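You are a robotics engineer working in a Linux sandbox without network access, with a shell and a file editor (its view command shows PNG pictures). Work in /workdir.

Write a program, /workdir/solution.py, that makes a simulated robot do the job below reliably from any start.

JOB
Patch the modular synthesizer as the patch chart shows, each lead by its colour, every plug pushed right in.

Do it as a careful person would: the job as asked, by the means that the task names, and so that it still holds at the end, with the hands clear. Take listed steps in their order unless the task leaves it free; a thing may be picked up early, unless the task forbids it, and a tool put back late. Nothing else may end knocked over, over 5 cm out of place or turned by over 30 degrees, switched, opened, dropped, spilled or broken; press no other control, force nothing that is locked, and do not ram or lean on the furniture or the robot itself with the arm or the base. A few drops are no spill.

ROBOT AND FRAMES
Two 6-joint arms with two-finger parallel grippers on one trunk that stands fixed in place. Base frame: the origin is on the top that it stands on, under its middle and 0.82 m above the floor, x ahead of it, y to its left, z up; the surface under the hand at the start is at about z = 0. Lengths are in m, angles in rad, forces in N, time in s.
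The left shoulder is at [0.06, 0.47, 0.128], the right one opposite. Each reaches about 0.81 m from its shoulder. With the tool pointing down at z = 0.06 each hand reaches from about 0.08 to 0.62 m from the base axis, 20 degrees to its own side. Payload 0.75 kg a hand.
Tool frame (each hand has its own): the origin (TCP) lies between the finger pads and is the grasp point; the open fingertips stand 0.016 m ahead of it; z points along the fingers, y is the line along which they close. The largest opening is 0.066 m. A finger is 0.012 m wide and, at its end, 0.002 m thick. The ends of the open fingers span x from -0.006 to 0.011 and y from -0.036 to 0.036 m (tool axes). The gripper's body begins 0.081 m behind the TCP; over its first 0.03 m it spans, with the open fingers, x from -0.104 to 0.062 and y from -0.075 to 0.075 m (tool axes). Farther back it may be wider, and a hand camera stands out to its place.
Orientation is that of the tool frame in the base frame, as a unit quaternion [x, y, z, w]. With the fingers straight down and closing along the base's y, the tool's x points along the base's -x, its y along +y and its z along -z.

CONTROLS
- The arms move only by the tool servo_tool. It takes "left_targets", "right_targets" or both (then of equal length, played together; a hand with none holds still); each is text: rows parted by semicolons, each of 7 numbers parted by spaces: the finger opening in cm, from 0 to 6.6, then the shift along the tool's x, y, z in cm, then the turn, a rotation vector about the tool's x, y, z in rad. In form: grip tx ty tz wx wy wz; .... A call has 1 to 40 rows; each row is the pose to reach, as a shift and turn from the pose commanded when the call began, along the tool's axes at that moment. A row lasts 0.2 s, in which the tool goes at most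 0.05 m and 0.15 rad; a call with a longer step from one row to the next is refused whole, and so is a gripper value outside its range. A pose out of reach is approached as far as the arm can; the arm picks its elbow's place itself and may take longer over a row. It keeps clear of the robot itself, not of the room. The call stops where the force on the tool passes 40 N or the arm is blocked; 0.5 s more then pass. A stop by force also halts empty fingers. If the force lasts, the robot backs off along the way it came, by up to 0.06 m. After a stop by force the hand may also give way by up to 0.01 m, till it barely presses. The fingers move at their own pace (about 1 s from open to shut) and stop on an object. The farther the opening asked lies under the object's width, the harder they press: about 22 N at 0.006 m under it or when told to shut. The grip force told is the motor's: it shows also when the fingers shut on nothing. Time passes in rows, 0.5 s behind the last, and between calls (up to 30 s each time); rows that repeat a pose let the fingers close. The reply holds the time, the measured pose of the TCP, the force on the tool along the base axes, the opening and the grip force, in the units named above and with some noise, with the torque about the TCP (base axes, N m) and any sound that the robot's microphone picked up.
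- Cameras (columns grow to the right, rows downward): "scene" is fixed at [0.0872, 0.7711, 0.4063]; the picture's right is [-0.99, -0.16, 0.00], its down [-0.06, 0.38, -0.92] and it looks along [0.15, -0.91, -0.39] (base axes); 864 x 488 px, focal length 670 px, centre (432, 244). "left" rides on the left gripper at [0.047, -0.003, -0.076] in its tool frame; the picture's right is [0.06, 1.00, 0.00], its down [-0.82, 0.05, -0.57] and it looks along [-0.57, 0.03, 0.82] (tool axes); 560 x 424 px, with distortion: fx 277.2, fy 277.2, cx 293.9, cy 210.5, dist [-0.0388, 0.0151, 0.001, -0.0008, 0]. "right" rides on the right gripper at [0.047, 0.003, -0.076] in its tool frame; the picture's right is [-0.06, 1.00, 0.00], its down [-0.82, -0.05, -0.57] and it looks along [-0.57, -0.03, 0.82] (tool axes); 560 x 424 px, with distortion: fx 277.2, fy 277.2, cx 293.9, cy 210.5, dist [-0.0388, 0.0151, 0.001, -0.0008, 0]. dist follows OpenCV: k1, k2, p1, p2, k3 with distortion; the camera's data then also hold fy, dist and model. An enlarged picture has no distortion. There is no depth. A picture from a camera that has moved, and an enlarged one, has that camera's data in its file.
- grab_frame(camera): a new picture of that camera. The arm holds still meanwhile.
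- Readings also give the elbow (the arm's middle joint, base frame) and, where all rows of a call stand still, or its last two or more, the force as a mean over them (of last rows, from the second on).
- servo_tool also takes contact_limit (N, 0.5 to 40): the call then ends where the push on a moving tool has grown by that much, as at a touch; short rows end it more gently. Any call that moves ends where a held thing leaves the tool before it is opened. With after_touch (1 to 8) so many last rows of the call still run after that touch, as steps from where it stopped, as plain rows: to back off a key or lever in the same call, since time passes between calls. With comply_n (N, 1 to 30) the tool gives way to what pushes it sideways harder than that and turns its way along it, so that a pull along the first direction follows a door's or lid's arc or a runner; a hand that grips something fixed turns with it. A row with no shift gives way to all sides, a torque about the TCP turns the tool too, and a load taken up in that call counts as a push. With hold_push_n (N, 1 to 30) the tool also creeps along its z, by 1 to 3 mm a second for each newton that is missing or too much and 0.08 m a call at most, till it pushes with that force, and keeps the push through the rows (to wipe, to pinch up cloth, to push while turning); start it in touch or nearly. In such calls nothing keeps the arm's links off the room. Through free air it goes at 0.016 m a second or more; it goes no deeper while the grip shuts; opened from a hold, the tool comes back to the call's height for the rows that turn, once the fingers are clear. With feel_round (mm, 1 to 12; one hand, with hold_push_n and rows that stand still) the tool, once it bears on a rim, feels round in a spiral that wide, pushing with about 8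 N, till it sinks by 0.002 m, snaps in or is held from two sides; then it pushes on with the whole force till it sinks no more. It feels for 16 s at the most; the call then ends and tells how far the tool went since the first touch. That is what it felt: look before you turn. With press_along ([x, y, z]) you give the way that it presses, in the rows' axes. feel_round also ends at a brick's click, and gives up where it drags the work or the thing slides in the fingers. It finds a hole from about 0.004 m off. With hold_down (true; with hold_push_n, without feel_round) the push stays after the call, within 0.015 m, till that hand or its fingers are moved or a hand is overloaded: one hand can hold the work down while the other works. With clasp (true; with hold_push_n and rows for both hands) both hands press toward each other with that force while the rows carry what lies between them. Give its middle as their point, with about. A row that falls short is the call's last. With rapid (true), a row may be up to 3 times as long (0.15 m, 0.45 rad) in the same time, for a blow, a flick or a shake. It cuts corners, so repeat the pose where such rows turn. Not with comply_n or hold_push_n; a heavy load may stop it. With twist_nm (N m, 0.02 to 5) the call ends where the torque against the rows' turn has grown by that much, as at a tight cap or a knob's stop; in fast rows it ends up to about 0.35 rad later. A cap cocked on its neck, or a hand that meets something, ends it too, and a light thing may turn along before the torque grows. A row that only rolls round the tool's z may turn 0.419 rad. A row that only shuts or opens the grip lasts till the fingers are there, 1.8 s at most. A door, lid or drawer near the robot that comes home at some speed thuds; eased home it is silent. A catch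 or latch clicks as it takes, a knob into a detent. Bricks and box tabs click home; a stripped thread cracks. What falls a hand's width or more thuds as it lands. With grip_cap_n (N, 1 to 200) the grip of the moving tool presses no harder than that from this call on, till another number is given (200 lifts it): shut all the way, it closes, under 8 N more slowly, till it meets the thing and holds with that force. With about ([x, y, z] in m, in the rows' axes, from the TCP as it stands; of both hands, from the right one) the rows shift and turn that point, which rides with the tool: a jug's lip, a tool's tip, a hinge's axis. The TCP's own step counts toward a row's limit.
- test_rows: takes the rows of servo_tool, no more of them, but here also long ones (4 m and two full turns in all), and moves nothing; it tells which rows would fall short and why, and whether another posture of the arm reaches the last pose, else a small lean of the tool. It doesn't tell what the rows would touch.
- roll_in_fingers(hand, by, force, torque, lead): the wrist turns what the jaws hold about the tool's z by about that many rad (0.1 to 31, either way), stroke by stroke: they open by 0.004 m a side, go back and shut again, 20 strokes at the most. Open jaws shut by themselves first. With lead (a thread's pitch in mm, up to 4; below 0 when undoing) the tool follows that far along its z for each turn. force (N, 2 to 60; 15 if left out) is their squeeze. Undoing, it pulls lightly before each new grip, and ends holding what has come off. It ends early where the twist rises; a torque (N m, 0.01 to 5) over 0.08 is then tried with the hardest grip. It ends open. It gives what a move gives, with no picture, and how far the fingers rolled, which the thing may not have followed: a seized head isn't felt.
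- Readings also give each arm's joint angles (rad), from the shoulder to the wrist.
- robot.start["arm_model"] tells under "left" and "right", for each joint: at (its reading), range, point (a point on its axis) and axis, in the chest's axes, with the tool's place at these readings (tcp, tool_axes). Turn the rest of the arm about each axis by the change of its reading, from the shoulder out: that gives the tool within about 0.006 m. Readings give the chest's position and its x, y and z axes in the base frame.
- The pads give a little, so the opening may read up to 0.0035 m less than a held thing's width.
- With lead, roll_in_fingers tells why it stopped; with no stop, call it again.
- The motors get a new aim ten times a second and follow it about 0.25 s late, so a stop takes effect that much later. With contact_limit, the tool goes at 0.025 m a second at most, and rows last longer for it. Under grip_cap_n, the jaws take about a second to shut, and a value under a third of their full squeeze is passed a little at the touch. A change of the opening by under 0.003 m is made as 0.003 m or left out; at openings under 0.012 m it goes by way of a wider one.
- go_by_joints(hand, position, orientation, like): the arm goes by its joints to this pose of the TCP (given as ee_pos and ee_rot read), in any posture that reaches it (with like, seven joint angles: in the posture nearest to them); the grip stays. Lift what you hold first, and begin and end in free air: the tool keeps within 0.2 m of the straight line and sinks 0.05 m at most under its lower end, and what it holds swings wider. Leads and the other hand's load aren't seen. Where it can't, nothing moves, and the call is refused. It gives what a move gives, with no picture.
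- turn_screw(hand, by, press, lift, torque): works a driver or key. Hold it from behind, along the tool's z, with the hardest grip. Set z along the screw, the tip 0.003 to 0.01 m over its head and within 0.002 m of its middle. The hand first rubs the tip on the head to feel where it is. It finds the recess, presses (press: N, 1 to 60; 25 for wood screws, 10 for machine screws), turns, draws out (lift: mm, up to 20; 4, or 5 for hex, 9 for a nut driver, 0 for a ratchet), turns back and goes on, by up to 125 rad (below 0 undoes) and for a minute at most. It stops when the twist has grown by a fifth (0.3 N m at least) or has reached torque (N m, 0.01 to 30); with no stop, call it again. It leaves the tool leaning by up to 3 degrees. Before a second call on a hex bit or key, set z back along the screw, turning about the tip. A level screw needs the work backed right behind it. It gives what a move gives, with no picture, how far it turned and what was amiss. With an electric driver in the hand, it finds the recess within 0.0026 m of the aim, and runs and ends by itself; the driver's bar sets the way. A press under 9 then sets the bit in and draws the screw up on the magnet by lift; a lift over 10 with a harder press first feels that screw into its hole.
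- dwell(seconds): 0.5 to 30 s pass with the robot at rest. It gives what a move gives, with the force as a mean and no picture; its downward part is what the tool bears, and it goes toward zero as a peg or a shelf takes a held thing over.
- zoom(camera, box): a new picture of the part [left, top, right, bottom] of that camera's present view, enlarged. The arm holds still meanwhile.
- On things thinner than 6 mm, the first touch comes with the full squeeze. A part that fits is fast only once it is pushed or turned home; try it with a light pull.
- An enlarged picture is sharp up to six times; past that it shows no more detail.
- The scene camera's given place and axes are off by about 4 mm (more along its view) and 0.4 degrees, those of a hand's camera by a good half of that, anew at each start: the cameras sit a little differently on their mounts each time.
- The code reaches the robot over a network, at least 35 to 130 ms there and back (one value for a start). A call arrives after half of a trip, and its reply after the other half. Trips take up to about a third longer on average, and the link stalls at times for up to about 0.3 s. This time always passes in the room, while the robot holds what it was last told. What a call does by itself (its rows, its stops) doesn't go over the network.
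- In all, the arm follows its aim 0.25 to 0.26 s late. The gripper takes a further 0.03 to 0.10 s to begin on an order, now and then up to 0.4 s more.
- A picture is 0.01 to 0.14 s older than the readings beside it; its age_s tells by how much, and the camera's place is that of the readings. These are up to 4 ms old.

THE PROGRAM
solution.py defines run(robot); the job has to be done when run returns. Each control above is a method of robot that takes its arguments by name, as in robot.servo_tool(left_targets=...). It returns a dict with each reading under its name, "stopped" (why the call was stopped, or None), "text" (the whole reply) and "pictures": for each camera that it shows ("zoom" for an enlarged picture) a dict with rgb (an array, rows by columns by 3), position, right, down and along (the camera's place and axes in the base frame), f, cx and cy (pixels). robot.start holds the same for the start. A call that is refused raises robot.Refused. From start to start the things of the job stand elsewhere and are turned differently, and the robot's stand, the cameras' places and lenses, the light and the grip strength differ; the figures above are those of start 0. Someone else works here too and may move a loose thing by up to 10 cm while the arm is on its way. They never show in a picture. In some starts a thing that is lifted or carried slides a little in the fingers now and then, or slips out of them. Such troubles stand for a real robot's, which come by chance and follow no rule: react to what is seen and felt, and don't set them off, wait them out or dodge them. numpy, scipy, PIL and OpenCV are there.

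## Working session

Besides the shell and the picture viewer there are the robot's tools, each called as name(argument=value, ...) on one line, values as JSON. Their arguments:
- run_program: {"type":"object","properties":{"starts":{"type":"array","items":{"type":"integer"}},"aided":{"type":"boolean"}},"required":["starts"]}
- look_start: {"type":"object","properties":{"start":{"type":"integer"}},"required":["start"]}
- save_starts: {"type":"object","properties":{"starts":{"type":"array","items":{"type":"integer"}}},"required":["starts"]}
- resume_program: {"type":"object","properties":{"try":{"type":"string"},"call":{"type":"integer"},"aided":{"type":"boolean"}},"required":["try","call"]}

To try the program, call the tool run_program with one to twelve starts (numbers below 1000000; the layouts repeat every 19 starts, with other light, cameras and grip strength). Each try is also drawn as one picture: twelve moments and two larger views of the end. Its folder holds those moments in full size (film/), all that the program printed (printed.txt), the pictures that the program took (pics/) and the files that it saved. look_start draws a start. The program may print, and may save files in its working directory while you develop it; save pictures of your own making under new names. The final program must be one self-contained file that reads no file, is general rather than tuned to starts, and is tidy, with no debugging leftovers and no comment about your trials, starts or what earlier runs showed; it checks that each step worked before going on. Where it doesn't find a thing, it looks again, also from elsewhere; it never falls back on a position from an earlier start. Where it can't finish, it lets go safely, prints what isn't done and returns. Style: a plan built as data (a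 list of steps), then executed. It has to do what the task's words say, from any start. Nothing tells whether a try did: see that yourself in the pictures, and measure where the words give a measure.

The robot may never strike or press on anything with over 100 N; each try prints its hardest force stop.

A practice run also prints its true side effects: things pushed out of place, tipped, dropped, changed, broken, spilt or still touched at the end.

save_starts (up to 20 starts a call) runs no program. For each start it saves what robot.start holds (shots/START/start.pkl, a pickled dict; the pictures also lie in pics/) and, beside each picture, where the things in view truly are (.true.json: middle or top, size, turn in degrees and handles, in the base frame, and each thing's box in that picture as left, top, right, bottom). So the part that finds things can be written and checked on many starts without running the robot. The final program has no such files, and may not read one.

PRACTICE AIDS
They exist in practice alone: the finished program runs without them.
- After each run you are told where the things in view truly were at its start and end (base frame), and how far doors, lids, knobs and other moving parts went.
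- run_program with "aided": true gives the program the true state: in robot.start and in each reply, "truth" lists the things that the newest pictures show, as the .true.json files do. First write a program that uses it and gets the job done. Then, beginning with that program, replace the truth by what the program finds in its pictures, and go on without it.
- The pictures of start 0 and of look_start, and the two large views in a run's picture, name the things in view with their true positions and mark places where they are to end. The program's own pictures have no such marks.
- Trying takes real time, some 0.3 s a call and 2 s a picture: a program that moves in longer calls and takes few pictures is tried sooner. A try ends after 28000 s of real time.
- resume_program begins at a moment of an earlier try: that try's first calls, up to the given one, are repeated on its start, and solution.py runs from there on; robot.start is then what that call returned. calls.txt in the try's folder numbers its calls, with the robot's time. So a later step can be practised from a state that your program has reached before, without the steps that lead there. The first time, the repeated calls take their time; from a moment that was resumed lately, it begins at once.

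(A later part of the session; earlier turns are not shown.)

```bash
cd /workdir; cat src/d_plug.py src/e_chart.py
```

```text
# ---------------------------------------------------------------- seeing plugs

# A plug's pose is a pair: the middle of its shoulder, where the pin leaves the barrel, and the
# way its pin points.
PIN, BARREL, RELIEF, BARREL_RADIUS = 0.0135, 0.024, 0.0095, 0.005
FLANK = np.r_[np.c_[np.linspace(0.001, 0.022, 15), np.full(15, BARREL_RADIUS)],
              np.c_[np.linspace(0.0255, 0.0325, 6), np.linspace(0.0037, 0.0029, 6)]]


def middle_of(plug):
    return plug[0] - plug[1] * BARREL / 2


def to_world(pose, plug):
    return pose[0] + apply(pose[1], plug[0]), apply(pose[1], plug[1])


def to_tool(pose, plug):
    return (plug[0] - pose[0]) @ pose[1], plug[1] @ pose[1]


def chroma(rgb, white):
    """Colours as complex numbers: the angle is the hue and the length the saturation."""
    balanced = rgb / white * white.mean()
    arrow = balanced @ np.exp(2j * np.pi * np.arange(3) / 3)
    top = balanced.max(-1)
    return arrow / (np.abs(arrow) + 1e-6) * (top - balanced.min(-1)) / (top + 4)


def likeness(view, colour):
    """How much each pixel has of a colour: about 1 on a lead of that colour."""
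    if not hasattr(view, "chroma"):
        smooth = cv2.GaussianBlur(view.rgb.astype(np.float32), (0, 0), 0.8)
        view.chroma, view.light = chroma(smooth, view.white), (smooth / view.white).max(2).astype(np.float32)
    ratio = view.chroma / colour
    warm = -0.3 < np.angle(colour) < 1.2
    tolerance = 0.2 if warm else 0.4 + 1.5 * beyond(0.35, view.light)
    return (np.minimum(np.abs(ratio), 1.1) * np.exp(-(np.angle(ratio) / tolerance) ** 4)).astype(np.float32)


def outline(plug, eye):
    """Points on the outline of a plug's coloured part as seen from `eye`, and the outward ways."""
    shoulder, axis = plug
    sight = unit(shoulder - eye)
    side, ahead, slant = unit(np.cross(axis, sight)), unit(axis - (axis @ sight) * sight), axis @ sight
    bulge = np.cross(side, axis) * np.sign(np.cross(side, axis) @ ahead + 1e-9)
    points = [shoulder - FLANK[:, :1] * axis + sign * FLANK[:, 1:] * side for sign in (1, -1)]
    ways = [np.tile(sign * side, (len(FLANK), 1)) for sign in (1, -1)]
    for back, radius, sines, sign in ((0.0, BARREL_RADIUS, (0.1, 0.3, 0.45, 0.55, 0.65, 0.75, 0.85), 1),
                                      (BARREL, 0.0047, (0.9,), -1), (BARREL + RELIEF, 0.0028, (0.8,), -1)):
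        sin = np.r_[sines, np.negative(sines)][:, None]
        cos = sign * np.sqrt(1 - sin ** 2)
        points.append(shoulder - back * axis + radius * (sin * side + cos * bulge))
        ways.append(sin * abs(slant) * side + cos * ahead)
    points, ways = np.vstack(points), np.vstack(ways)
    rays = unit(points - eye)
    return points, unit(ways - np.sum(ways * rays, 1, keepdims=True) * rays)


def in_sight(view, points):
    """Which points lie in the picture and behind no part of either hand."""
    back = unit(view.place - points)
    seen = view.shows(view.project(points), 2)
    for pose, opening in view.hands:
        seen &= ~gripper(opening).blocks(into(pose, points + 0.001 * back), into(pose, view.place - 0.025 * back))
    return seen


def edges(view, image, points, ways, reach):
    """How far outward of each point the colour ends, and how clearly."""
    steps = np.linspace(-reach, reach, 41)
    profile = ndimage.gaussian_filter1d(view.sample(image, points[:, None] + steps[:, None] * ways[:, None]), 1.5, axis=1)
    fall = np.maximum(-np.gradient(profile, axis=1), 0)
    peak = np.argmax(fall * np.exp(-(steps / reach) ** 2), axis=1)
    near = fall * (np.abs(steps - steps[peak, None]) <= max(reach / 4, 0.0003))
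    return near @ steps / (near.sum(1) + 1e-9), near.sum(1)


def fit_plug(views, colour, guess, doubt=(0.01, 0.5), reach=0.003):
    """Fit a plug's outline to the views, starting from a guess that is off by about `doubt`.

    Returns the pose as the first view places it and, for each view, the share of the outline in
    sight that was found.  The other cameras may be a little out of place.
    """
    images, plug = [likeness(view, colour) for view in views], guess
    size = 6 + 4 * len(views)
    spread = np.r_[np.repeat(doubt, 3), [1e-5, 1e-5, 1e-5, 0.0002], np.tile([0.0005, 0.0005, 0.0005, 0.0002], len(views) - 1)]
    slack = np.zeros((len(views), 4))
    for reach in (reach, reach, 0.6 * reach, 0.0012, 0.0008, 0.0008):
        centre, rows, misses, clear, owner = middle_of(plug), [], [], [], []
        for i, (view, image) in enumerate(zip(views, images)):
            points, ways = outline(plug, view.place)
            seen = in_sight(view, points)
            points, ways = points[seen], ways[seen]
            block = np.zeros((len(points), size))
            block[:, :6] = np.c_[ways, np.cross(points - centre, ways)]
            block[:, 6 + 4 * i:10 + 4 * i] = np.c_[ways, np.ones(len(ways))]
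            found, clarity = edges(view, image, points + slack[i, :3], ways, reach) if seen.any() else ([], [])
            rows.append(block)
            misses.append(found + ways @ slack[i, :3])
            clear.append(clarity)
            owner.append(np.full(len(points), i))
        rows, misses, clear, owner = np.vstack(rows), np.concatenate(misses), np.concatenate(clear) > 0.2, np.concatenate(owner)
        back = np.r_[middle_of(guess) - centre, np.cross(plug[1], guess[1]), np.zeros(size - 6)]
        weight = clear * 1.0
        for scale in (reach / 2, reach / 4, reach / 6):
            info = rows.T @ (rows * weight[:, None]) / scale ** 2 + np.diag(spread ** -2.0)
            x = np.linalg.solve(info, rows.T @ (misses * weight) / scale ** 2 + back / spread ** 2)
            weight = clear / (1 + ((rows @ x - misses) / scale) ** 2) ** 2
        axis, slack = turn(x[3:6]) @ plug[1], x[6:].reshape(-1, 4)
        plug = centre + x[:3] + axis * BARREL / 2, axis
    good = clear & (np.abs(rows @ x - misses) < 0.0003)
    return plug, np.array([good[owner == i].sum() / max(np.sum(owner == i), 20) for i in range(len(views))])


# Places on and beside a plug, as (behind the shoulder, aside), and what their colour counts for it.
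PATTERN = np.array([(0.001 * back, 0.001 * side, weight) for backs, sides, weight in (
    ((2, 7, 12, 17, 22), (-3.3, 3.3), 0.07), ((12, 27, 31, 36), (0,), 0.075),
    ((2, 7, 12, 17, 22), (-7.5, 7.5), -0.06), ((29, 34), (-5.8, 5.8), -0.06), ((-5, -9), (-2.5, 0, 2.5), -0.07))
    for back in backs for side in sides])


def plug_scores(views, images, middles, axes):
    """How well the two best views show plugs at these poses: up to 1."""
    scores = []
    for view, image in zip(views, images):
        sides = unit(np.cross(axes, middles - view.place))
        points = (middles[:, None] + (BARREL / 2 - PATTERN[:, :1]) * axes[:, None] + PATTERN[:, 1:2] * sides[:, None])
        scores.append(view.sample(image, points) @ PATTERN[:, 2])
    second, first = np.sort(scores, 0)[-2:]
    return 0.7 * second + 0.3 * first


def search_plugs(views, colour, near, within, least=0.7):
    """The poses at which two or more views show a plug of this colour near a point, best first."""
    rng, images, found = np.random.default_rng(0), [likeness(view, colour) for view in views], []
    ways = unit(rng.normal(size=(150, 3)) * [1, 1, 0.7])
    for view, image in zip(views, images):
        radius = BARREL_RADIUS * view.focal[0] / norm(near - view.place)
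        thick = cv2.GaussianBlur(image, (0, 0), 0.9 * radius)
        peaks = np.argwhere((thick == ndimage.maximum_filter(thick, int(3 * radius) + 1)) & (thick > 0.36))
        for v, u in sorted(peaks, key=lambda peak: -thick[tuple(peak)])[:6]:
            line = view.place + np.arange(0.06, 0.6, 0.003)[:, None] * view.rays([[u, v]])
            line = line[(line[:, 2] > 0.002) & (norm(line - near) < within)]
            if len(line):
                line = line[np.sort([w.sample(i, line[None])[0] for w, i in zip(views, images)], 0)[-2] > 0.3][:200]
            if len(line) == 0:
                continue
            middles, axes = np.repeat(line, len(ways), 0), np.tile(ways, (len(line), 1))
            for size in (1.0, 0.6, 0.35, 0.2, 0.0):
                scores = plug_scores(views, images, middles, axes)
                best = np.repeat(np.argsort(-scores)[:20], 40)
                middles = middles[best] + size * rng.normal(0, 0.003, (len(best), 3))
                axes = unit(axes[best] + size * rng.normal(0, 0.25, (len(best), 3)))
            found.append((scores.max(), (middles[0] + axes[0] * BARREL / 2, axes[0])))
    plugs = []
    for score, plug in sorted(found, key=lambda item: -item[0]):
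        if score > least and all(norm(middle_of(plug) - middle_of(other)) > 0.011 for other in plugs):
            plugs.append(plug)
    return plugs


def measure_plug(views, colour, guess):
    """The exact pose of a plug that is about at `guess`; None if the views don't show one there."""
    def refined(start):
        return fit_plug(views, colour, fit_plug(views, colour, start, (0.004, 0.15), 0.004)[0], (0.004, 0.15))

    plug, found = refined(guess)
    if np.sort(found)[-2] < 0.55:
        for other, shares in map(refined, search_plugs(views, colour, middle_of(guess), 0.03, 0.55)[:2]):
            if np.sort(shares)[-2] > 0.5 and np.sort(shares)[-2:].sum() > max(np.sort(found)[-2:].sum() + 0.2, 1.25):
                plug, found = other, shares
    return plug if np.sort(found)[-2] > 0.25 and found.max() > 0.5 else None


# ---------------------------------------------------------------- the chart

HUES = {"red": 0, "orange": 25, "yellow": 52, "green": 130, "cyan": 185, "blue": 225, "purple": 280, "pink": 330}


def name_of(colour):
    return min(HUES, key=lambda name: abs(wrap(np.angle(colour) - np.radians(HUES[name]))))


def chart_discs(view):
    """The pixels of the discs that stand for the jacks on the chart: {jack: pixel}."""
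    paper = cv2.GaussianBlur((view.rgb / view.white).min(2).astype(np.float32), (0, 0), 0.8)

    def around(radius):
        shifts = radius * np.exp(1j * np.arange(16) * np.pi / 8)
        return np.array([cv2.warpAffine(paper, np.array([[1, 0, s.real], [0, 1, s.imag]]), paper.shape[::-1])
                         for s in shifts])

    score = np.max([1 - around(0.55 * r).max(0) / (np.sort(around(1.5 * r), 0)[4] + 0.05) for r in (3.5, 4.5, 6, 8)], 0)
    score = cv2.GaussianBlur(score, (0, 0), 1.0)
    pixels = np.argwhere((score == ndimage.maximum_filter(score, 11)) & (score > 0.3))[:, ::-1].astype(float)
    right, down = view.axes[:, :2].T @ -Y, view.axes[:, :2].T @ -unit([0.5, 0, 1])

    def is_basis(a, b):
        return 20 < norm(a) < 90 and 0.4 < norm(b) / norm(a) < 1 and min(unit(a) @ unit(right), unit(b) @ unit(down)) > 0.8

    found = find_grid(pixels, is_basis) if len(pixels) >= 16 else {}
    if len(found) < len(JACKS):
        return {}
    nodes = np.array(list(found), float)
    mapping = cv2.findHomography(nodes, pixels[list(found.values())])[0]
    return dict(zip(found, cv2.perspectiveTransform(nodes[None], mapping)[0]))


def read_patch(view, discs):
    """The leads that the chart shows, as (colour, jack, jack); None if its discs don't pair up."""
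    smooth = cv2.GaussianBlur(view.rgb.astype(np.float32), (0, 0), 1.0)
    colours = {jack: chroma(smooth[round(v), round(u)], view.white) for jack, (u, v) in discs.items()}
    jacks = sorted(jack for jack in colours if abs(colours[jack]) > 0.3)
    partner = {a: min((b for b in jacks if b != a), key=lambda b: abs(np.angle(colours[a] / colours[b])), default=None)
               for a in jacks}
    if not jacks or any(partner.get(b) != a or abs(np.angle(colours[a] / colours[b])) > 0.2 for a, b in partner.items()):
        return None
    return [((colours[a] + colours[b]) / 2, a, b) for a, b in partner.items() if a < b]


def meeting_point(places, rays):
    """The point nearest to some lines."""
    across = np.eye(3) - rays[:, :, None] * rays[:, None]
    return np.linalg.solve(across.sum(0), apply(across, places).sum(0))


def chart_corners(readings):
    """The corners of a box round the chart, from its discs as seen in several views."""
    places = np.array([view.place for view, _ in readings])
    discs = np.array([meeting_point(places, np.array([view.rays([pixels[jack]])[0] for view, pixels in readings]))
                      for jack in JACKS])
    across, down, _ = np.linalg.lstsq(np.c_[np.array(list(JACKS)), np.ones(len(JACKS))], discs, rcond=None)[0]
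    back = unit(np.cross(across, down))
    return discs.mean(0) + box((-3.8, 3.8), (-4.2, 5.0), (-0.003, 0.08)) @ np.array([across, down, back])
```

```bash
cd /workdir; cat src/f_room.py
```

```text
# ---------------------------------------------------------------- holds

# A hold is a plug's pose in the tool frame.  The plug lies across the middle of the pads.
PAD, FINGERTIP = np.array([0.0033, 0.0, 0.0115]), np.array([0.0037, 0.0, 0.016])
ON_PIN, ON_FRONT, ON_BARREL, ON_REAR = -0.0085, 0.001, 0.013, 0.018
UPRIGHT = 0.44
AJAR, WIDE = 0.024, 0.066
CORD = 0.3
Grasp = collections.namedtuple("Grasp", "cost hand plug hold pose opening setter")


def hold_at(slant, behind):
    """The plug slanted from the fingers' way towards the camera, gripped so far behind its shoulder."""
    axis = spin(Y, slant) @ UP
    return PAD + axis * np.asarray(behind)[..., None], axis


def slant_and_behind(hold):
    return np.arctan2(hold[1][0], hold[1][2]), (hold[0] - PAD) @ hold[1]


def is_upright(hold):
    """Whether a plug held so can be pushed home."""
    slant, behind = slant_and_behind(hold)
    return 0.2 < slant < 0.75 and 0.0085 < behind < 0.021


def frame_of(axis, aside):
    y = unit(aside - dot(aside, axis)[..., None] * axis)
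    return np.stack([np.cross(y, axis), y, axis], -1)


def grasp_pose(plug, hold, roll):
    """The tool's pose that holds a plug so; at rolls of 0 and pi the fingers close level."""
    rot = frame_of(plug[1], np.cross(UP, plug[1]) + 1e-6 * Y) @ spin(UP, roll) @ undo(frame_of(hold[1], Y))
    return plug[0] - apply(rot, hold[0]), rot


def aim(plug, hold, rot, slack=0.0):
    """The pose nearest to the axes `rot` that holds a plug so, to within an angle of `slack`."""
    for _ in range(2):
        error = np.cross(rot @ hold[1], plug[1])
        rot = turn(unit(error) * beyond(norm(error), slack)) @ rot
    behind = slant_and_behind(hold)[1]
    return plug[0] - plug[1] * behind - rot @ (hold[0] - hold[1] * behind), rot


def backed(pose, way):
    return pose[0] - way * pose[1][..., 2], pose[1]


def tail_of(plug):
    """The point up to which the cord goes on straight."""
    return plug[0] - plug[1] * (BARREL + RELIEF + 0.03)


def along_plug(plug, backs=(0.001, 0.006, 0.012, 0.018, 0.023, 0.03)):
    return plug[0] - np.array(backs)[:, None] * plug[1]


# ---------------------------------------------------------------- planning

def cheapest(costs, extra, tries=150):
    """The index with the least cost plus extra cost, and that sum; the extra cost is slow to reckon."""
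    best, least = None, np.inf
    for i in np.argsort(np.nan_to_num(costs, nan=np.inf))[:tries]:
        if not costs[i] < least:
            break
        total = costs[i] + extra(i)
        if total < least:
            best, least = i, total
    return best, least


def unless(condition):
    return np.where(condition, 0.0, np.inf)


def strain(hand, q):
    """The cost of a posture: near to the arm's limits, twisted, or far from the present one."""
    room = hand.chain.room(q)
    return (unless(room > 0.08) + 3 * beyond(0.35, room) + 0.5 * beyond(np.abs(q[..., 3]), 1.5)
            + 0.06 * np.abs(q - hand.joints()).sum(-1))


def hand_gap(hand, q, opening, other):
    """How far a hand stays from the other one, given as its posture and opening."""
    pose, other_pose = hand.chain.true_pose(q), hand.other.chain.true_pose(other[0])
    arm, other_arm = hand.chain.forearm(q), hand.other.chain.forearm(other[0])
    return np.min([gripper(opening).gap(pose, gripper(other[1]), other_pose),
                   gripper(opening).distance(into(pose, other_arm)).min(-1) - 0.045,
                   gripper(other[1]).distance(into(other_pose, arm)).min(-1) - 0.045,
                   norm(arm[..., None, :] - other_arm).min((-1, -2)) - 0.09], 0)


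class Room:
    """What the hands keep clear of: the mat, boxes, balls (place and radius) and, if they can, cords."""
    TRUNK = np.array([[0, 0, z, 0.07] for z in np.arange(0, 0.6, 0.04)])

    def __init__(self):
        self.rng = np.random.default_rng(0)
        self.boxes, self.balls = Body([box((0.1, 0.6), (-0.3, 0.2), (0, 0.07))]), self.TRUNK
        self.cords = np.zeros((0, 3))

    def furnish(self, panel, chart, jacks):
        """Set up the synthesizer, the chart's corners, and plugs in these jacks."""
        case = panel.world(box(HALF_CASE[0] * np.array([-1, 1]), HALF_CASE[1] * np.array([-1, 1]), (-PANEL_Z, 0)))
        self.boxes = Body([case] + ([] if chart is None else [chart]))
        plugs = [np.r_[panel.jack(jack) + z * UP, 0.0055] for jack in jacks for z in np.arange(0.004, 0.04, 0.007)]
        self.balls = np.vstack([self.TRUNK, np.c_[case, np.zeros(8)], np.c_[panel.world(KNOBS), np.full(6, 0.009)], *plugs])

    def gap(self, hand, q, opening, floor=MAT_Z):
        """How far a hand and the plug in it stay from everything hard."""
        pose, body = hand.chain.true_pose(q), gripper(opening)
        points = out_of(pose, body.points)
        return np.min([points[..., 2].min(-1) - floor, self.boxes.distance(points).min(-1),
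                       self.boxes.distance(hand.chain.forearm(q)).min(-1) - 0.045,
                       (body.distance(into(pose, self.balls[:, :3])) - self.balls[:, 3]).min(-1)], 0)

    def brush(self, hand, q, opening, margin=0.005):
        """How deep a hand gets among the cords."""
        if len(self.cords) == 0:
            return np.zeros(np.shape(q)[:-1])
        return beyond(margin, gripper(opening).distance(into(hand.chain.true_pose(q), self.cords)).min(-1))

    def hidden(self, view, points):
        """The share of some points that a view doesn't show."""
        rays = unit(view.place - points)
        seen = in_sight(view, points) & ~self.boxes.blocks(points + 0.004 * rays, view.place)
        balls = np.vstack([self.balls, np.c_[self.cords, np.full(len(self.cords), 0.003)]])
        offsets = balls[:, None, :3] - points
        ahead = dot(offsets, rays)
        passes = norm(offsets - ahead[..., None] * rays) < balls[:, 3:] + 0.002
        passes &= (ahead > 0.0) & (ahead < norm(view.place - points)) & (norm(offsets[..., :2]) > 0.008)
        return 1 - np.mean(seen & ~passes.any(0))

    def route(self, hand, goal, anchor=None):
        """A clear path of postures to `goal`; None if none is found.

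        `anchor` is where the cord of a plug in the hand is fast.
        """
        chain, start, other = hand.chain, hand.joints(), (hand.other.joints(), hand.other.opening())
        opening, ends = max(hand.opening(), round(hand.grip, 3)), chain.true_pose(np.array([start, goal]))

        def raised(z):
            return list(chain.true_joints(np.maximum(ends[0], [-9, -9, z]), ends[1]))

        def gaps(q):
            return np.minimum(self.gap(hand, q, opening), hand_gap(hand, q, opening, other))

        options = [[]] + [raised(z) for z in (0.13, 0.17, 0.21, 0.25, 0.29, 0.33)]
        middle, rot = chain.true_pose((start + goal) / 2)
        for _ in range(40):
            via = chain.true_joints(middle + self.rng.normal([0, 0.1 * chain.shoulder[1], 0.05], 0.07), rot)
            first, last = raised(self.rng.uniform(0.1, 0.3))
            options.append([first, via, last] if self.rng.random() < 0.6 else [via])
        paths = []
        for vias in options:
            stops = [start] + [via for via in vias if chain.room(via) > 0.02] + [goal]
            paths.append(np.vstack([np.linspace(a, b, int(np.abs((b - a) * [2, 2, 2, 1, 1, 0.9]).max() / 0.12) + 2)[1:]
                                    for a, b in zip(stops, stops[1:]) if np.abs(b - a).max() > 1e-3] or [goal]))
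        at_start, at_goal = gaps(np.array([start, goal]))
        if at_goal < 0:
            return None

        def extra(i):
            pose = chain.true_pose(paths[i])
            needed = np.minimum(0.035 if hand.hold else 0.02, np.minimum(
                at_start + 0.2 * norm(pose[0] - ends[0][0]), at_goal + 0.2 * norm(pose[0] - ends[0][1]))) - 0.003
            taut = 0.0 if anchor is None else beyond(norm(tail_of(to_world(pose, hand.hold)) - anchor).max(), CORD - 0.08)
            if np.any(gaps(paths[i]) < needed):
                return np.inf
            low = norm(np.diff(pose[0][:, :2], axis=0)) @ beyond(0.16, pose[0][1:, 2])
            return 8 * self.brush(hand, paths[i], opening, 0.02).sum() + 100 * taut + 150 * low

        best, _ = cheapest(np.array([0.02 * len(path) for path in paths]), extra)
        return None if best is None else paths[best]

    def viewpoint(self, hand, points, distances, along=-UP, unlike=(), apart=0.5, other=None):
        """A posture from which a hand sees some points: about `along`, and `apart` from the sights `unlike`.

        `other` gives the postures that the other hand will take meanwhile, and its opening.
        """
        n, rng = 5000, self.rng
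        rot = tool_axes(rng.uniform(-np.pi, np.pi, n), rng.uniform(-1.1, 1.1, n), rng.uniform(-0.7, 0.7, n))
        sights = apply(rot, unit(rng.uniform([-0.7, -0.05, 1], [-0.1, 0.05, 1], (n, 3))))
        ranges = rng.uniform(*distances, n)
        q = hand.chain.true_joints(points.mean(0) - sights * ranges[:, None] - rot @ hand.mount[0], rot)
        costs = strain(hand, q) + 2 * (1 - sights @ along) + 4 * (ranges - distances[0])
        for sight in unlike:
            costs += 5 * beyond(apart, np.arccos(np.minimum(np.abs(sights @ sight), 1)))
        busy = hand.other.hold is not None
        postures, width = other or (np.array([hand.other.joints() if busy else hand.other.parked]), hand.other.opening())

        def extra(i):
            if self.gap(hand, q[i], WIDE) < 0.03 or hand_gap(hand.other, postures, width, (q[i], WIDE)).min() < 0.03:
                return np.inf
            hidden = self.hidden(hand.imagine(q[i], WIDE, (postures[0], width)), points)
            return 8 * hidden + 30 * self.brush(hand, q[i], WIDE, 0.025)

        best, cost = cheapest(costs, extra, 250)
        return (None, np.inf) if best is None else (q[best], cost)

    def plan_setting(self, hand, hold, place, toward):
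        """The pose at which a hand has a plug home at `place`, with its cord going off `toward` a point."""
        p, rot = grasp_pose((place, -UP), hold, np.arange(72) * np.pi / 36)
        q, above = hand.chain.true_joints(p, rot), hand.chain.true_joints(p + 0.07 * UP, rot)
        out = hand.chain.true_joints(*backed((p, rot), 0.05))
        costs = (np.max([strain(hand, posture) for posture in (q, above, out)], 0)
                 + 0.4 * unit(rot[:, :2, 0]) @ unit((toward - place)[:2]) + 0.4)

        def extra(i):
            gap = self.gap(hand, np.array([q[i], out[i], (q[i] + above[i]) / 2]), 0.019).min()
            hidden = self.hidden(hand.imagine(q[i], 0.009, (hand.other.parked, WIDE)), along_plug((place, -UP)))
            return unless(gap > 0.0005) + 150 * beyond(0.006, gap) + 20 * self.brush(hand, q[i], 0.01) + hidden

        best, cost = cheapest(costs, extra)
        return (None, np.inf) if best is None else ((p[best], rot[best]), cost)

    def plan_grasp(self, hand, plug, setting_costs):
        """How a hand best takes a loose plug, given what it costs each hand to set it; None if it can't."""
        slants = np.r_[UPRIGHT, 0.62, np.radians(np.r_[-120:-44:15, 45:91:15])]
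        slant, behind, roll, shallow, narrow = np.array(list(itertools.product(
            slants, (ON_PIN, ON_FRONT, ON_BARREL), np.arange(24) * np.pi / 12, (0.0, 0.002), (0, 1)))).T
        opening = np.where(narrow, np.where(behind == ON_PIN, 0.009, 0.015), AJAR)
        shoulder, axis = hold_at(slant, behind)
        shoulder = shoulder + shallow[:, None] * UP
        p, rot = grasp_pose(plug, (shoulder, axis), roll)
        q, before = hand.chain.true_joints(p, rot), hand.chain.true_joints(*backed((p, rot), 0.05))
        floor = min(MAT_Z, (plug[0] + PIN * plug[1])[2], middle_of(plug)[2] - 0.004)
        lowest = (p + rot @ FINGERTIP)[:, 2] - np.abs(rot[:, 2, 0]) * 0.005 - np.abs(rot[:, 2, 1]) * (opening / 2 + 0.001)
        upright = (np.abs(slant - 0.5) < 0.2) & (behind == ON_BARREL)
        itself = setting_costs[hand.name] + np.where(upright, 0.0, 1.0)
        passed = setting_costs[hand.other.name] + np.select([behind == ON_PIN, behind == ON_FRONT], [0.5, 2.5], 3.5)
        costs = (np.maximum(strain(hand, q), strain(hand, before)) + np.minimum(itself, passed)
                 + unless(rot[:, 2, 2] < -0.3) + 1.5 * (1 + rot[:, 2, 2]) + 2 * np.abs(rot[:, 2, 1])
                 + np.where(upright, 0.0, np.abs(np.cos(slant))) + 0.3 * (behind != ON_BARREL)
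                 + unless(lowest > floor - 0.0035) + 400 * beyond(floor - 0.001, lowest) + 250 * shallow + 0.6 * narrow)

        def extra(i):
            postures = np.array([q[i], (q[i] + before[i]) / 2, before[i]])
            gap = self.gap(hand, postures, opening[i], floor - 0.007).min()
            return unless(gap > -0.0025) + 600 * beyond(0.003, gap) + 20 * self.brush(hand, q[i], opening[i])

        i, cost = cheapest(costs, extra, 1200)
        if i is None:
            return None
        return Grasp(cost, hand, plug, (shoulder[i], axis[i]), (p[i], rot[i]), opening[i],
                     hand if itself[i] < passed[i] else hand.other)

    def meetings(self, giver, holds):
        """The ways in which the other hand can take the plug: hold, pose in the giver's frame, cost."""
        taker, ways, rest = giver.other, [], (np.zeros(3), np.eye(3))
        body, points = gripper(AJAR), along_plug(giver.hold)
        for hold, cost in holds:
            p, rot = grasp_pose(giver.hold, hold, np.arange(24) * np.pi / 12)
            gaps = np.min([body.gap(backed((p, rot), a), body, backed(rest, b))
                           for a, b in ((0, 0), (0.025, 0), (0, 0.025))], 0)
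            for i in np.flatnonzero(gaps > 0.0015):
                before = backed((p[i], rot[i]), 0.03)
                views = [copy.copy(hand.lens) for hand in (giver, taker)]
                for view, hand, pose in zip(views, (giver, taker), (rest, before)):
                    view.place, view.axes = hand.camera_at(*pose)
                    view.hands = [(rest, giver.opening()), (before, AJAR)]
                seen = min(np.mean(in_sight(view, outline(giver.hold, view.place)[0])) for view in views)
                alike = abs(np.prod([unit(points.mean(0) - view.place) for view in views], 0).sum())
                ways.append((hold, (p[i], rot[i]), cost + 250 * beyond(0.006, gaps[i]) + 4 * beyond(0.6, seen)
                             + 5 * beyond(alike, 0.75)))
        return ways

    def plan_meeting(self, giver, holds, source, target, anchor):
        """Where the hands meet on the way from `source` to `target`: the giver's posture, the taker's pose and hold."""
        taker, ways, n, rng = giver.other, self.meetings(giver, holds), 200000, self.rng
        if not ways:
            return None
        way = rng.integers(len(ways), size=n)
        rot = Rotation.from_quat(rng.normal(size=(n, 4))).as_matrix()
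        taker_rot = rot @ np.array([pose[1] for _, pose, _ in ways])[way]
        keep = np.maximum(rot[:, 2, 2], taker_rot[:, 2, 2]) < 0.05
        way, rot, taker_rot = way[keep], rot[keep], taker_rot[keep]
        p = rng.uniform([0.17, target[1] - 0.2, 0.14], [0.42, target[1] + 0.2, 0.3], (len(way), 3))
        pose = p + apply(rot, np.array([pose[0] for _, pose, _ in ways])[way]), taker_rot
        q, taking = giver.chain.true_joints(p, rot), taker.chain.true_joints(*pose)
        plug = to_world((p, rot), giver.hold)
        cord_way = unit((source if anchor is None else anchor) - tail_of(plug))
        costs = (np.array([cost for _, _, cost in ways])[way] + strain(giver, q) + strain(taker, taking)
                 + 0.06 * np.abs(q - giver.joints()).sum(1) + 0.7 * (2 + rot[:, 2, 2] + taker_rot[:, 2, 2])
                 + 0.4 * (1 + dot(cord_way, plug[1])) + 3 * (norm(p - source) + norm(p - target)))
        if is_upright(holds[0][0]):
            costs += 0.6 * (1 - dot(taker_rot[:, :, 0], unit(UP - plug[1] * plug[1][:, 2:])))
        if anchor is not None:
            costs += 60 * beyond(norm(tail_of(plug) - anchor), CORD - 0.13)

        def extra(i):
            after = giver.chain.true_joints(*backed((p[i], rot[i]), 0.05))
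            before = taker.chain.true_joints(*backed((pose[0][i], taker_rot[i]), 0.06))
            if min(giver.chain.room(after), taker.chain.room(before)) < 0.05:
                return np.inf
            gap = min(self.gap(giver, q[i], AJAR), self.gap(taker, taking[i], AJAR), self.gap(taker, before, AJAR) + 0.01)
            return (unless(gap > 0.035) + unless(hand_gap(giver, q[i], AJAR, (taking[i], AJAR)) > 0.0)
                    + 40 * (self.brush(giver, q[i], AJAR, 0.03) + self.brush(taker, taking[i], AJAR, 0.03)))

        i, _ = cheapest(costs, extra, 300)
        return None if i is None else (q[i], (pose[0][i], taker_rot[i]), ways[way[i]][0])
```

```bash
cd /workdir; sed -n 1,270p src/g_job.py
```

```text
# ---------------------------------------------------------------- the job

STIFFNESS = np.array([200.0, 215.0, 230.0, 70.0, 60.0, 10.0])
HOME_WITHIN = 0.0011
TRIES = 8


class Lead:
    """A patch lead: its colour, its two jacks, and where a loose plug of it was last."""

    def __init__(self, colour, *jacks):
        self.colour, self.name, self.jacks, self.place = colour, name_of(colour), list(jacks), None


def passes_over(lead, jack):
    a, b = (JACKS[key] for key in lead.jacks)
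    return norm(np.linspace(a, b, 20) - JACKS[jack]).min() < 0.02


def patch_of(centre, half):
    """A few points that span a level patch."""
    return centre + box(half[0] * np.linspace(-1, 1, 5), half[1] * np.linspace(-1, 1, 5), (0,))


class Job:
    def __init__(self, robot):
        self.link, self.room = Link(robot), Room()
        self.hands = left, right = [Hand(self.link, name) for name in HANDS]
        left.other, right.other = right, left
        for hand in self.hands:
            hand.parked = hand.chain.true_joints(np.array([0.3, 0.9 * hand.chain.shoulder[1], 0.25]), tool_axes(np.pi))
        self.panel, self.chart, self.leads = None, None, []
        self.plugged, self.home = {}, set()

    # ---- moving and looking

    def go(self, hand, q, anchor=None):
        """Take a hand to a posture by a clear way; an empty other hand makes room if need be."""
        other = hand.other
        if hand.chain.room(q) < 0:
            raise Trouble(f"the {hand.name} hand can't reach that far")
        near = other.hold is None and hand_gap(hand, q, hand.opening(), (other.joints(), other.opening())) < 0.02
        path = None if near else self.room.route(hand, q, anchor)
        if path is None and other.hold is None and np.abs(other.joints() - other.parked).max() > 0.1:
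            self.park(other)
            path = self.room.route(hand, q, anchor)
        if path is None:
            raise Trouble(f"the {hand.name} hand finds no clear way")
        hand.follow(path)
        hand.rest()

    def park(self, hand):
        path = self.room.route(hand, hand.parked)
        if path is None:
            raise Trouble(f"the {hand.name} hand finds no way out")
        hand.follow(path)

    def go_to_see(self, hands, points, distances, **wishes):
        """Take the best placed of some empty hands to where it sees these points."""
        options = [(*self.room.viewpoint(hand, points, distances, **wishes), hand) for hand in hands]
        q, _, hand = min(options, key=lambda option: option[1])
        if q is None:
            raise Trouble(f"no hand can look at {np.round(points.mean(0), 2)}")
        hand.grip = WIDE
        self.go(hand, q)
        return hand

    def views_of(self, hands, points, distances, width=None, **wishes):
        """Pictures of some points, one after the other, each from a new side."""
        sights, middle = [], points.mean(0)
        while True:
            hand = self.go_to_see(hands, points, distances, unlike=sights, **wishes)
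            view = hand.look(middle, width) if width else hand.look()
            sights.append(unit(middle - view.place))
            yield view

    def refurnish(self):
        self.room.furnish(self.panel, self.chart, self.plugged)
        stubs = [self.panel.jack(jack) + z * UP for jack in self.plugged for z in (0.045, 0.055, 0.065, 0.075)]
        self.room.cords = np.reshape(stubs, (-1, 3))

    def anchor(self, lead):
        """Where a lead's cord is fast, once one of its plugs is in."""
        for jack in lead.jacks:
            if jack in self.home:
                return tail_of((self.panel.jack(jack), -UP))
        return None

    # ---- getting to know the place

    def calibrate(self):
        """Find the panel, and fit both arms' errors to views of it."""
        calibration = Calibration(dict(zip(HANDS, self.hands)))
        for hand in self.hands:
            hand.grip = WIDE
        for x, y in ((0.28, -0.06), (0.3, -0.18), (0.3, 0.06), (0.22, -0.1), (0.37, -0.1), (0.22, 0.06), (0.37, 0.06)):
            if calibration.add(self.go_to_see(self.hands, patch_of([x, y, PANEL_Z], (0.07, 0.21)), (0.28, 0.42)).look()):
                break
        else:
            raise Trouble("the synthesizer is not to be seen")
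        self.room.furnish(calibration.panel, None, [])
        for hand in self.hands[::-1]:
            self.park(hand.other)
            good = 0
            for q in calibration.viewpoints(hand, 8):
                self.go(hand, q)
                good += calibration.add(hand.look())
            if good < 5:
                raise Trouble(f"the {hand.name} camera can't make out the panel")
        self.panel = calibration.panel
        self.refurnish()

    def read_chart(self):
        """Read the leads off the chart, which leans behind the synthesizer, until two views agree."""
        frame, readings, patches = np.array([Y, unit([0.6, 0, 0.8]), unit([0.8, 0, -0.6])]), [], []
        middle, sights = self.panel.centre + [0.29, 0.0, 0.07], []
        for shift in (0.0, 0.0, 0.1, -0.1, 0.0, 0.05, -0.05, 0.17, -0.17):
            points = middle + box(np.linspace(-0.13, 0.13, 7) + shift * (not readings), (-0.05, 0, 0.05), (0,)) @ frame
            view = self.go_to_see(self.hands, points, (0.38, 0.46), along=frame[2], unlike=sights, apart=0.35).look()
            discs = chart_discs(view)
            patch = read_patch(view, discs) if discs else None
            if patch:
                ray = view.rays([np.mean(list(discs.values()), 0)])[0]
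                middle = view.place + ray * ((middle - view.place) @ frame[2]) / (ray @ frame[2])
                sights.append(ray)
                readings.append((view, discs))
                patches.append([jacks for _, *jacks in patch])
                if patches.count(patches[-1]) >= 2:
                    self.chart, self.leads = chart_corners(readings), [Lead(*lead) for lead in patch]
                    return self.refurnish()
        raise Trouble("the chart can't be read")

    def zones(self):
        """The middles of the patches in which leads may lie."""
        around = [(0, 0.23), (0, -0.23), (0, 0), (-0.15, 0.1), (-0.15, -0.1), (0.13, 0.1), (0.13, -0.1), (0, 0.38), (0, -0.38)]
        return self.panel.world(np.c_[around, np.full(len(around), 0.02 - PANEL_Z)])

    def survey(self):
        """See on which side each lead lies."""
        for middle in self.zones()[:2]:
            views = list(itertools.islice(self.views_of(self.hands, patch_of(middle, (0.14, 0.04)), (0.27, 0.36)), 2))
            for lead in self.leads:
                for plug in list(filter(self.is_loose, search_plugs(views, lead.colour, middle, 0.25)))[:1]:
                    lead.place = middle_of(plug)

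    def find_panel(self):
        """Find the synthesizer again where it has been moved."""
        free = [hand for hand in self.hands if hand.hold is None]
        for view in itertools.islice(self.views_of(free, patch_of(self.panel.centre, HALF_CASE + 0.03), (0.33, 0.42)), 4):
            panel = refine_panel(view, guess_panel(view, self.panel))
            if panel:
                self.panel = panel
                return self.refurnish()
        raise Trouble("the synthesizer is not to be seen")

    def check_panel(self, hand):
        """Make sure that the synthesizer is still in its place."""
        before, panel = self.panel, refine_panel(hand.look(), self.panel)
        if panel is None:
            self.find_panel()
            return False
        if norm(panel.world(GRID) - before.world(GRID)).max() > 0.004:
            self.panel = panel
            self.refurnish()
        return True

    # ---- taking a plug

    def locate(self, lead):
        """The loose plugs of a lead."""
        anchor = self.anchor(lead)
        places = [] if lead.place is None else [lead.place]
        if anchor is not None:
            way = (anchor - places[0]) * [1, 1, 0] if places else 0 * UP
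            places = [place + unit(way) * beyond(norm(way), 0.17) for place in places] + [anchor * [1, 1, 0.4]]
        zones = self.zones()
        places += list(zones[np.argsort(norm(zones - places[0]))] if places else zones)
        for place in places:
            views = []
            for view in itertools.islice(self.views_of(self.hands, patch_of(place, (0.07, 0.07)), (0.24, 0.34)), 3):
                views.append(view)
                plugs = search_plugs(views, lead.colour, place, 0.25) if len(views) > 1 else []
                plugs = [plug for plug in plugs if self.is_loose(plug)]
                if plugs:
                    return plugs[:2]
        raise Trouble(f"no loose {lead.name} plug is to be seen")

    def is_loose(self, plug):
        """Whether a plug seen there is neither in a jack nor a mark on the chart."""
        middle = middle_of(plug)
        return (middle[2] > 0.003 and Body([self.chart]).distance(middle) > 0.002
                and all(norm(middle - self.panel.jack(jack) - z * UP) > 0.0095
                        for jack in self.plugged for z in (0.012, 0.024, 0.036)))

    def setting_costs(self, lead, jack):
        hold, place = hold_at(UPRIGHT, ON_BARREL), self.panel.jack(jack)
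        return {hand.name: self.room.plan_setting(hand, hold, place, self.cord_goal(lead))[1] for hand in self.hands}

    def cord_goal(self, lead):
        anchor = self.anchor(lead)
        return lead.place if anchor is None else anchor

    def pick_up(self, lead, jack):
        """Take a loose plug of a lead; returns the hand that holds it and the hand that is to set it."""
        plugs = self.locate(lead)
        lead.place = middle_of(plugs[0])
        costs = self.setting_costs(lead, jack)
        grasps = [self.room.plan_grasp(hand, plug, costs) for hand in self.hands for plug in plugs]
        grasp = min(filter(None, grasps), key=lambda grasp: grasp.cost, default=None)
        if grasp is None:
            raise Trouble(f"the {lead.name} plug lies where no hand can take it")
        hand, lead.place, above = grasp.hand, middle_of(grasp.plug), backed(grasp.pose, 0.05)
        self.go_to_see([hand], along_plug(grasp.plug), (0.15, 0.26), unlike=[unit(lead.place - hand.camera_at(*above)[0])],
                       apart=0.6)
        views = [hand.look(lead.place, 0.1)]
        hand.grip = AJAR
        self.go(hand, hand.chain.true_joints(*above))
        views.append(hand.look(lead.place, 0.1))
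        plug = measure_plug(views, lead.colour, grasp.plug)
        if plug is None:
            raise Trouble(f"the {lead.name} plug is no longer where it was seen")
        grasp = self.room.plan_grasp(hand, plug, costs)
        if grasp is None:
            raise Trouble(f"the {hand.name} hand can't take the {lead.name} plug")
        hand.grip = grasp.opening
        self.go(hand, hand.chain.true_joints(*backed(grasp.pose, 0.04)))
        self.close_on(hand, grasp.hold, grasp.pose)
        p, rot = hand.pose()
        hand.move(*backed((p + 0.02 * UP, rot), 0.03))
        self.check_held(hand)
        return hand, grasp.setter

    def close_on(self, hand, hold, pose):
        """Go in along the fingers and grip a plug."""
        hand.move(*backed(pose, 0.009))
        hand.settle(*backed(pose, 0.009), 0.0015, PAD, 2)
        hand.move(*pose, pace=0.004)
        hand.settle(*pose, 0.0007, PAD, 3)
        hand.rest()
        hand.set_grip(0.0)
        self.check_held(hand)
        hand.hold = hold

    def check_held(self, hand):
        if not hand.grips_plug():
            raise Trouble(f"the {hand.name} hand has no plug in its fingers")

    def fit_held(self, hand, lead, views):
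        """Measure the plug in a hand, as the first of the views places it."""
        pose = next((view.tcp, view.tool_axes) for view in views if view.hand is hand)
        plug = measure_plug(views, lead.colour, to_world(pose, hand.hold))
        if plug is None:
            raise Trouble(f"the {lead.name} plug can't be made out in the {hand.name} hand")
        hand.hold = to_tool(pose, plug)
        return plug

    def hand_over(self, giver, setter, lead, jack):
        """Pass the plug to the other hand, in the hold that leads soonest to the setter's upright one."""
        taker, anchor = giver.other, self.anchor(lead)
        choices = [[(hold_at(slant, behind), cost) for slant, cost in ((np.pi / 2, 0.1), (-np.pi / 2, 0.0), (-2.1, 0.2))]
                   for behind in (ON_PIN, ON_FRONT)]
        if taker is setter:
            choices.insert(0, [(hold_at(UPRIGHT, ON_BARREL), 0.0), (hold_at(UPRIGHT, ON_REAR), 0.7)])
        meetings = (self.room.plan_meeting(giver, holds, lead.place, self.panel.jack(jack), anchor) for holds in choices)
        meeting = next(filter(None, meetings), None)
        if meeting is None:
            raise Trouble("the hands find no way to meet")
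        q, pose, hold = meeting
```

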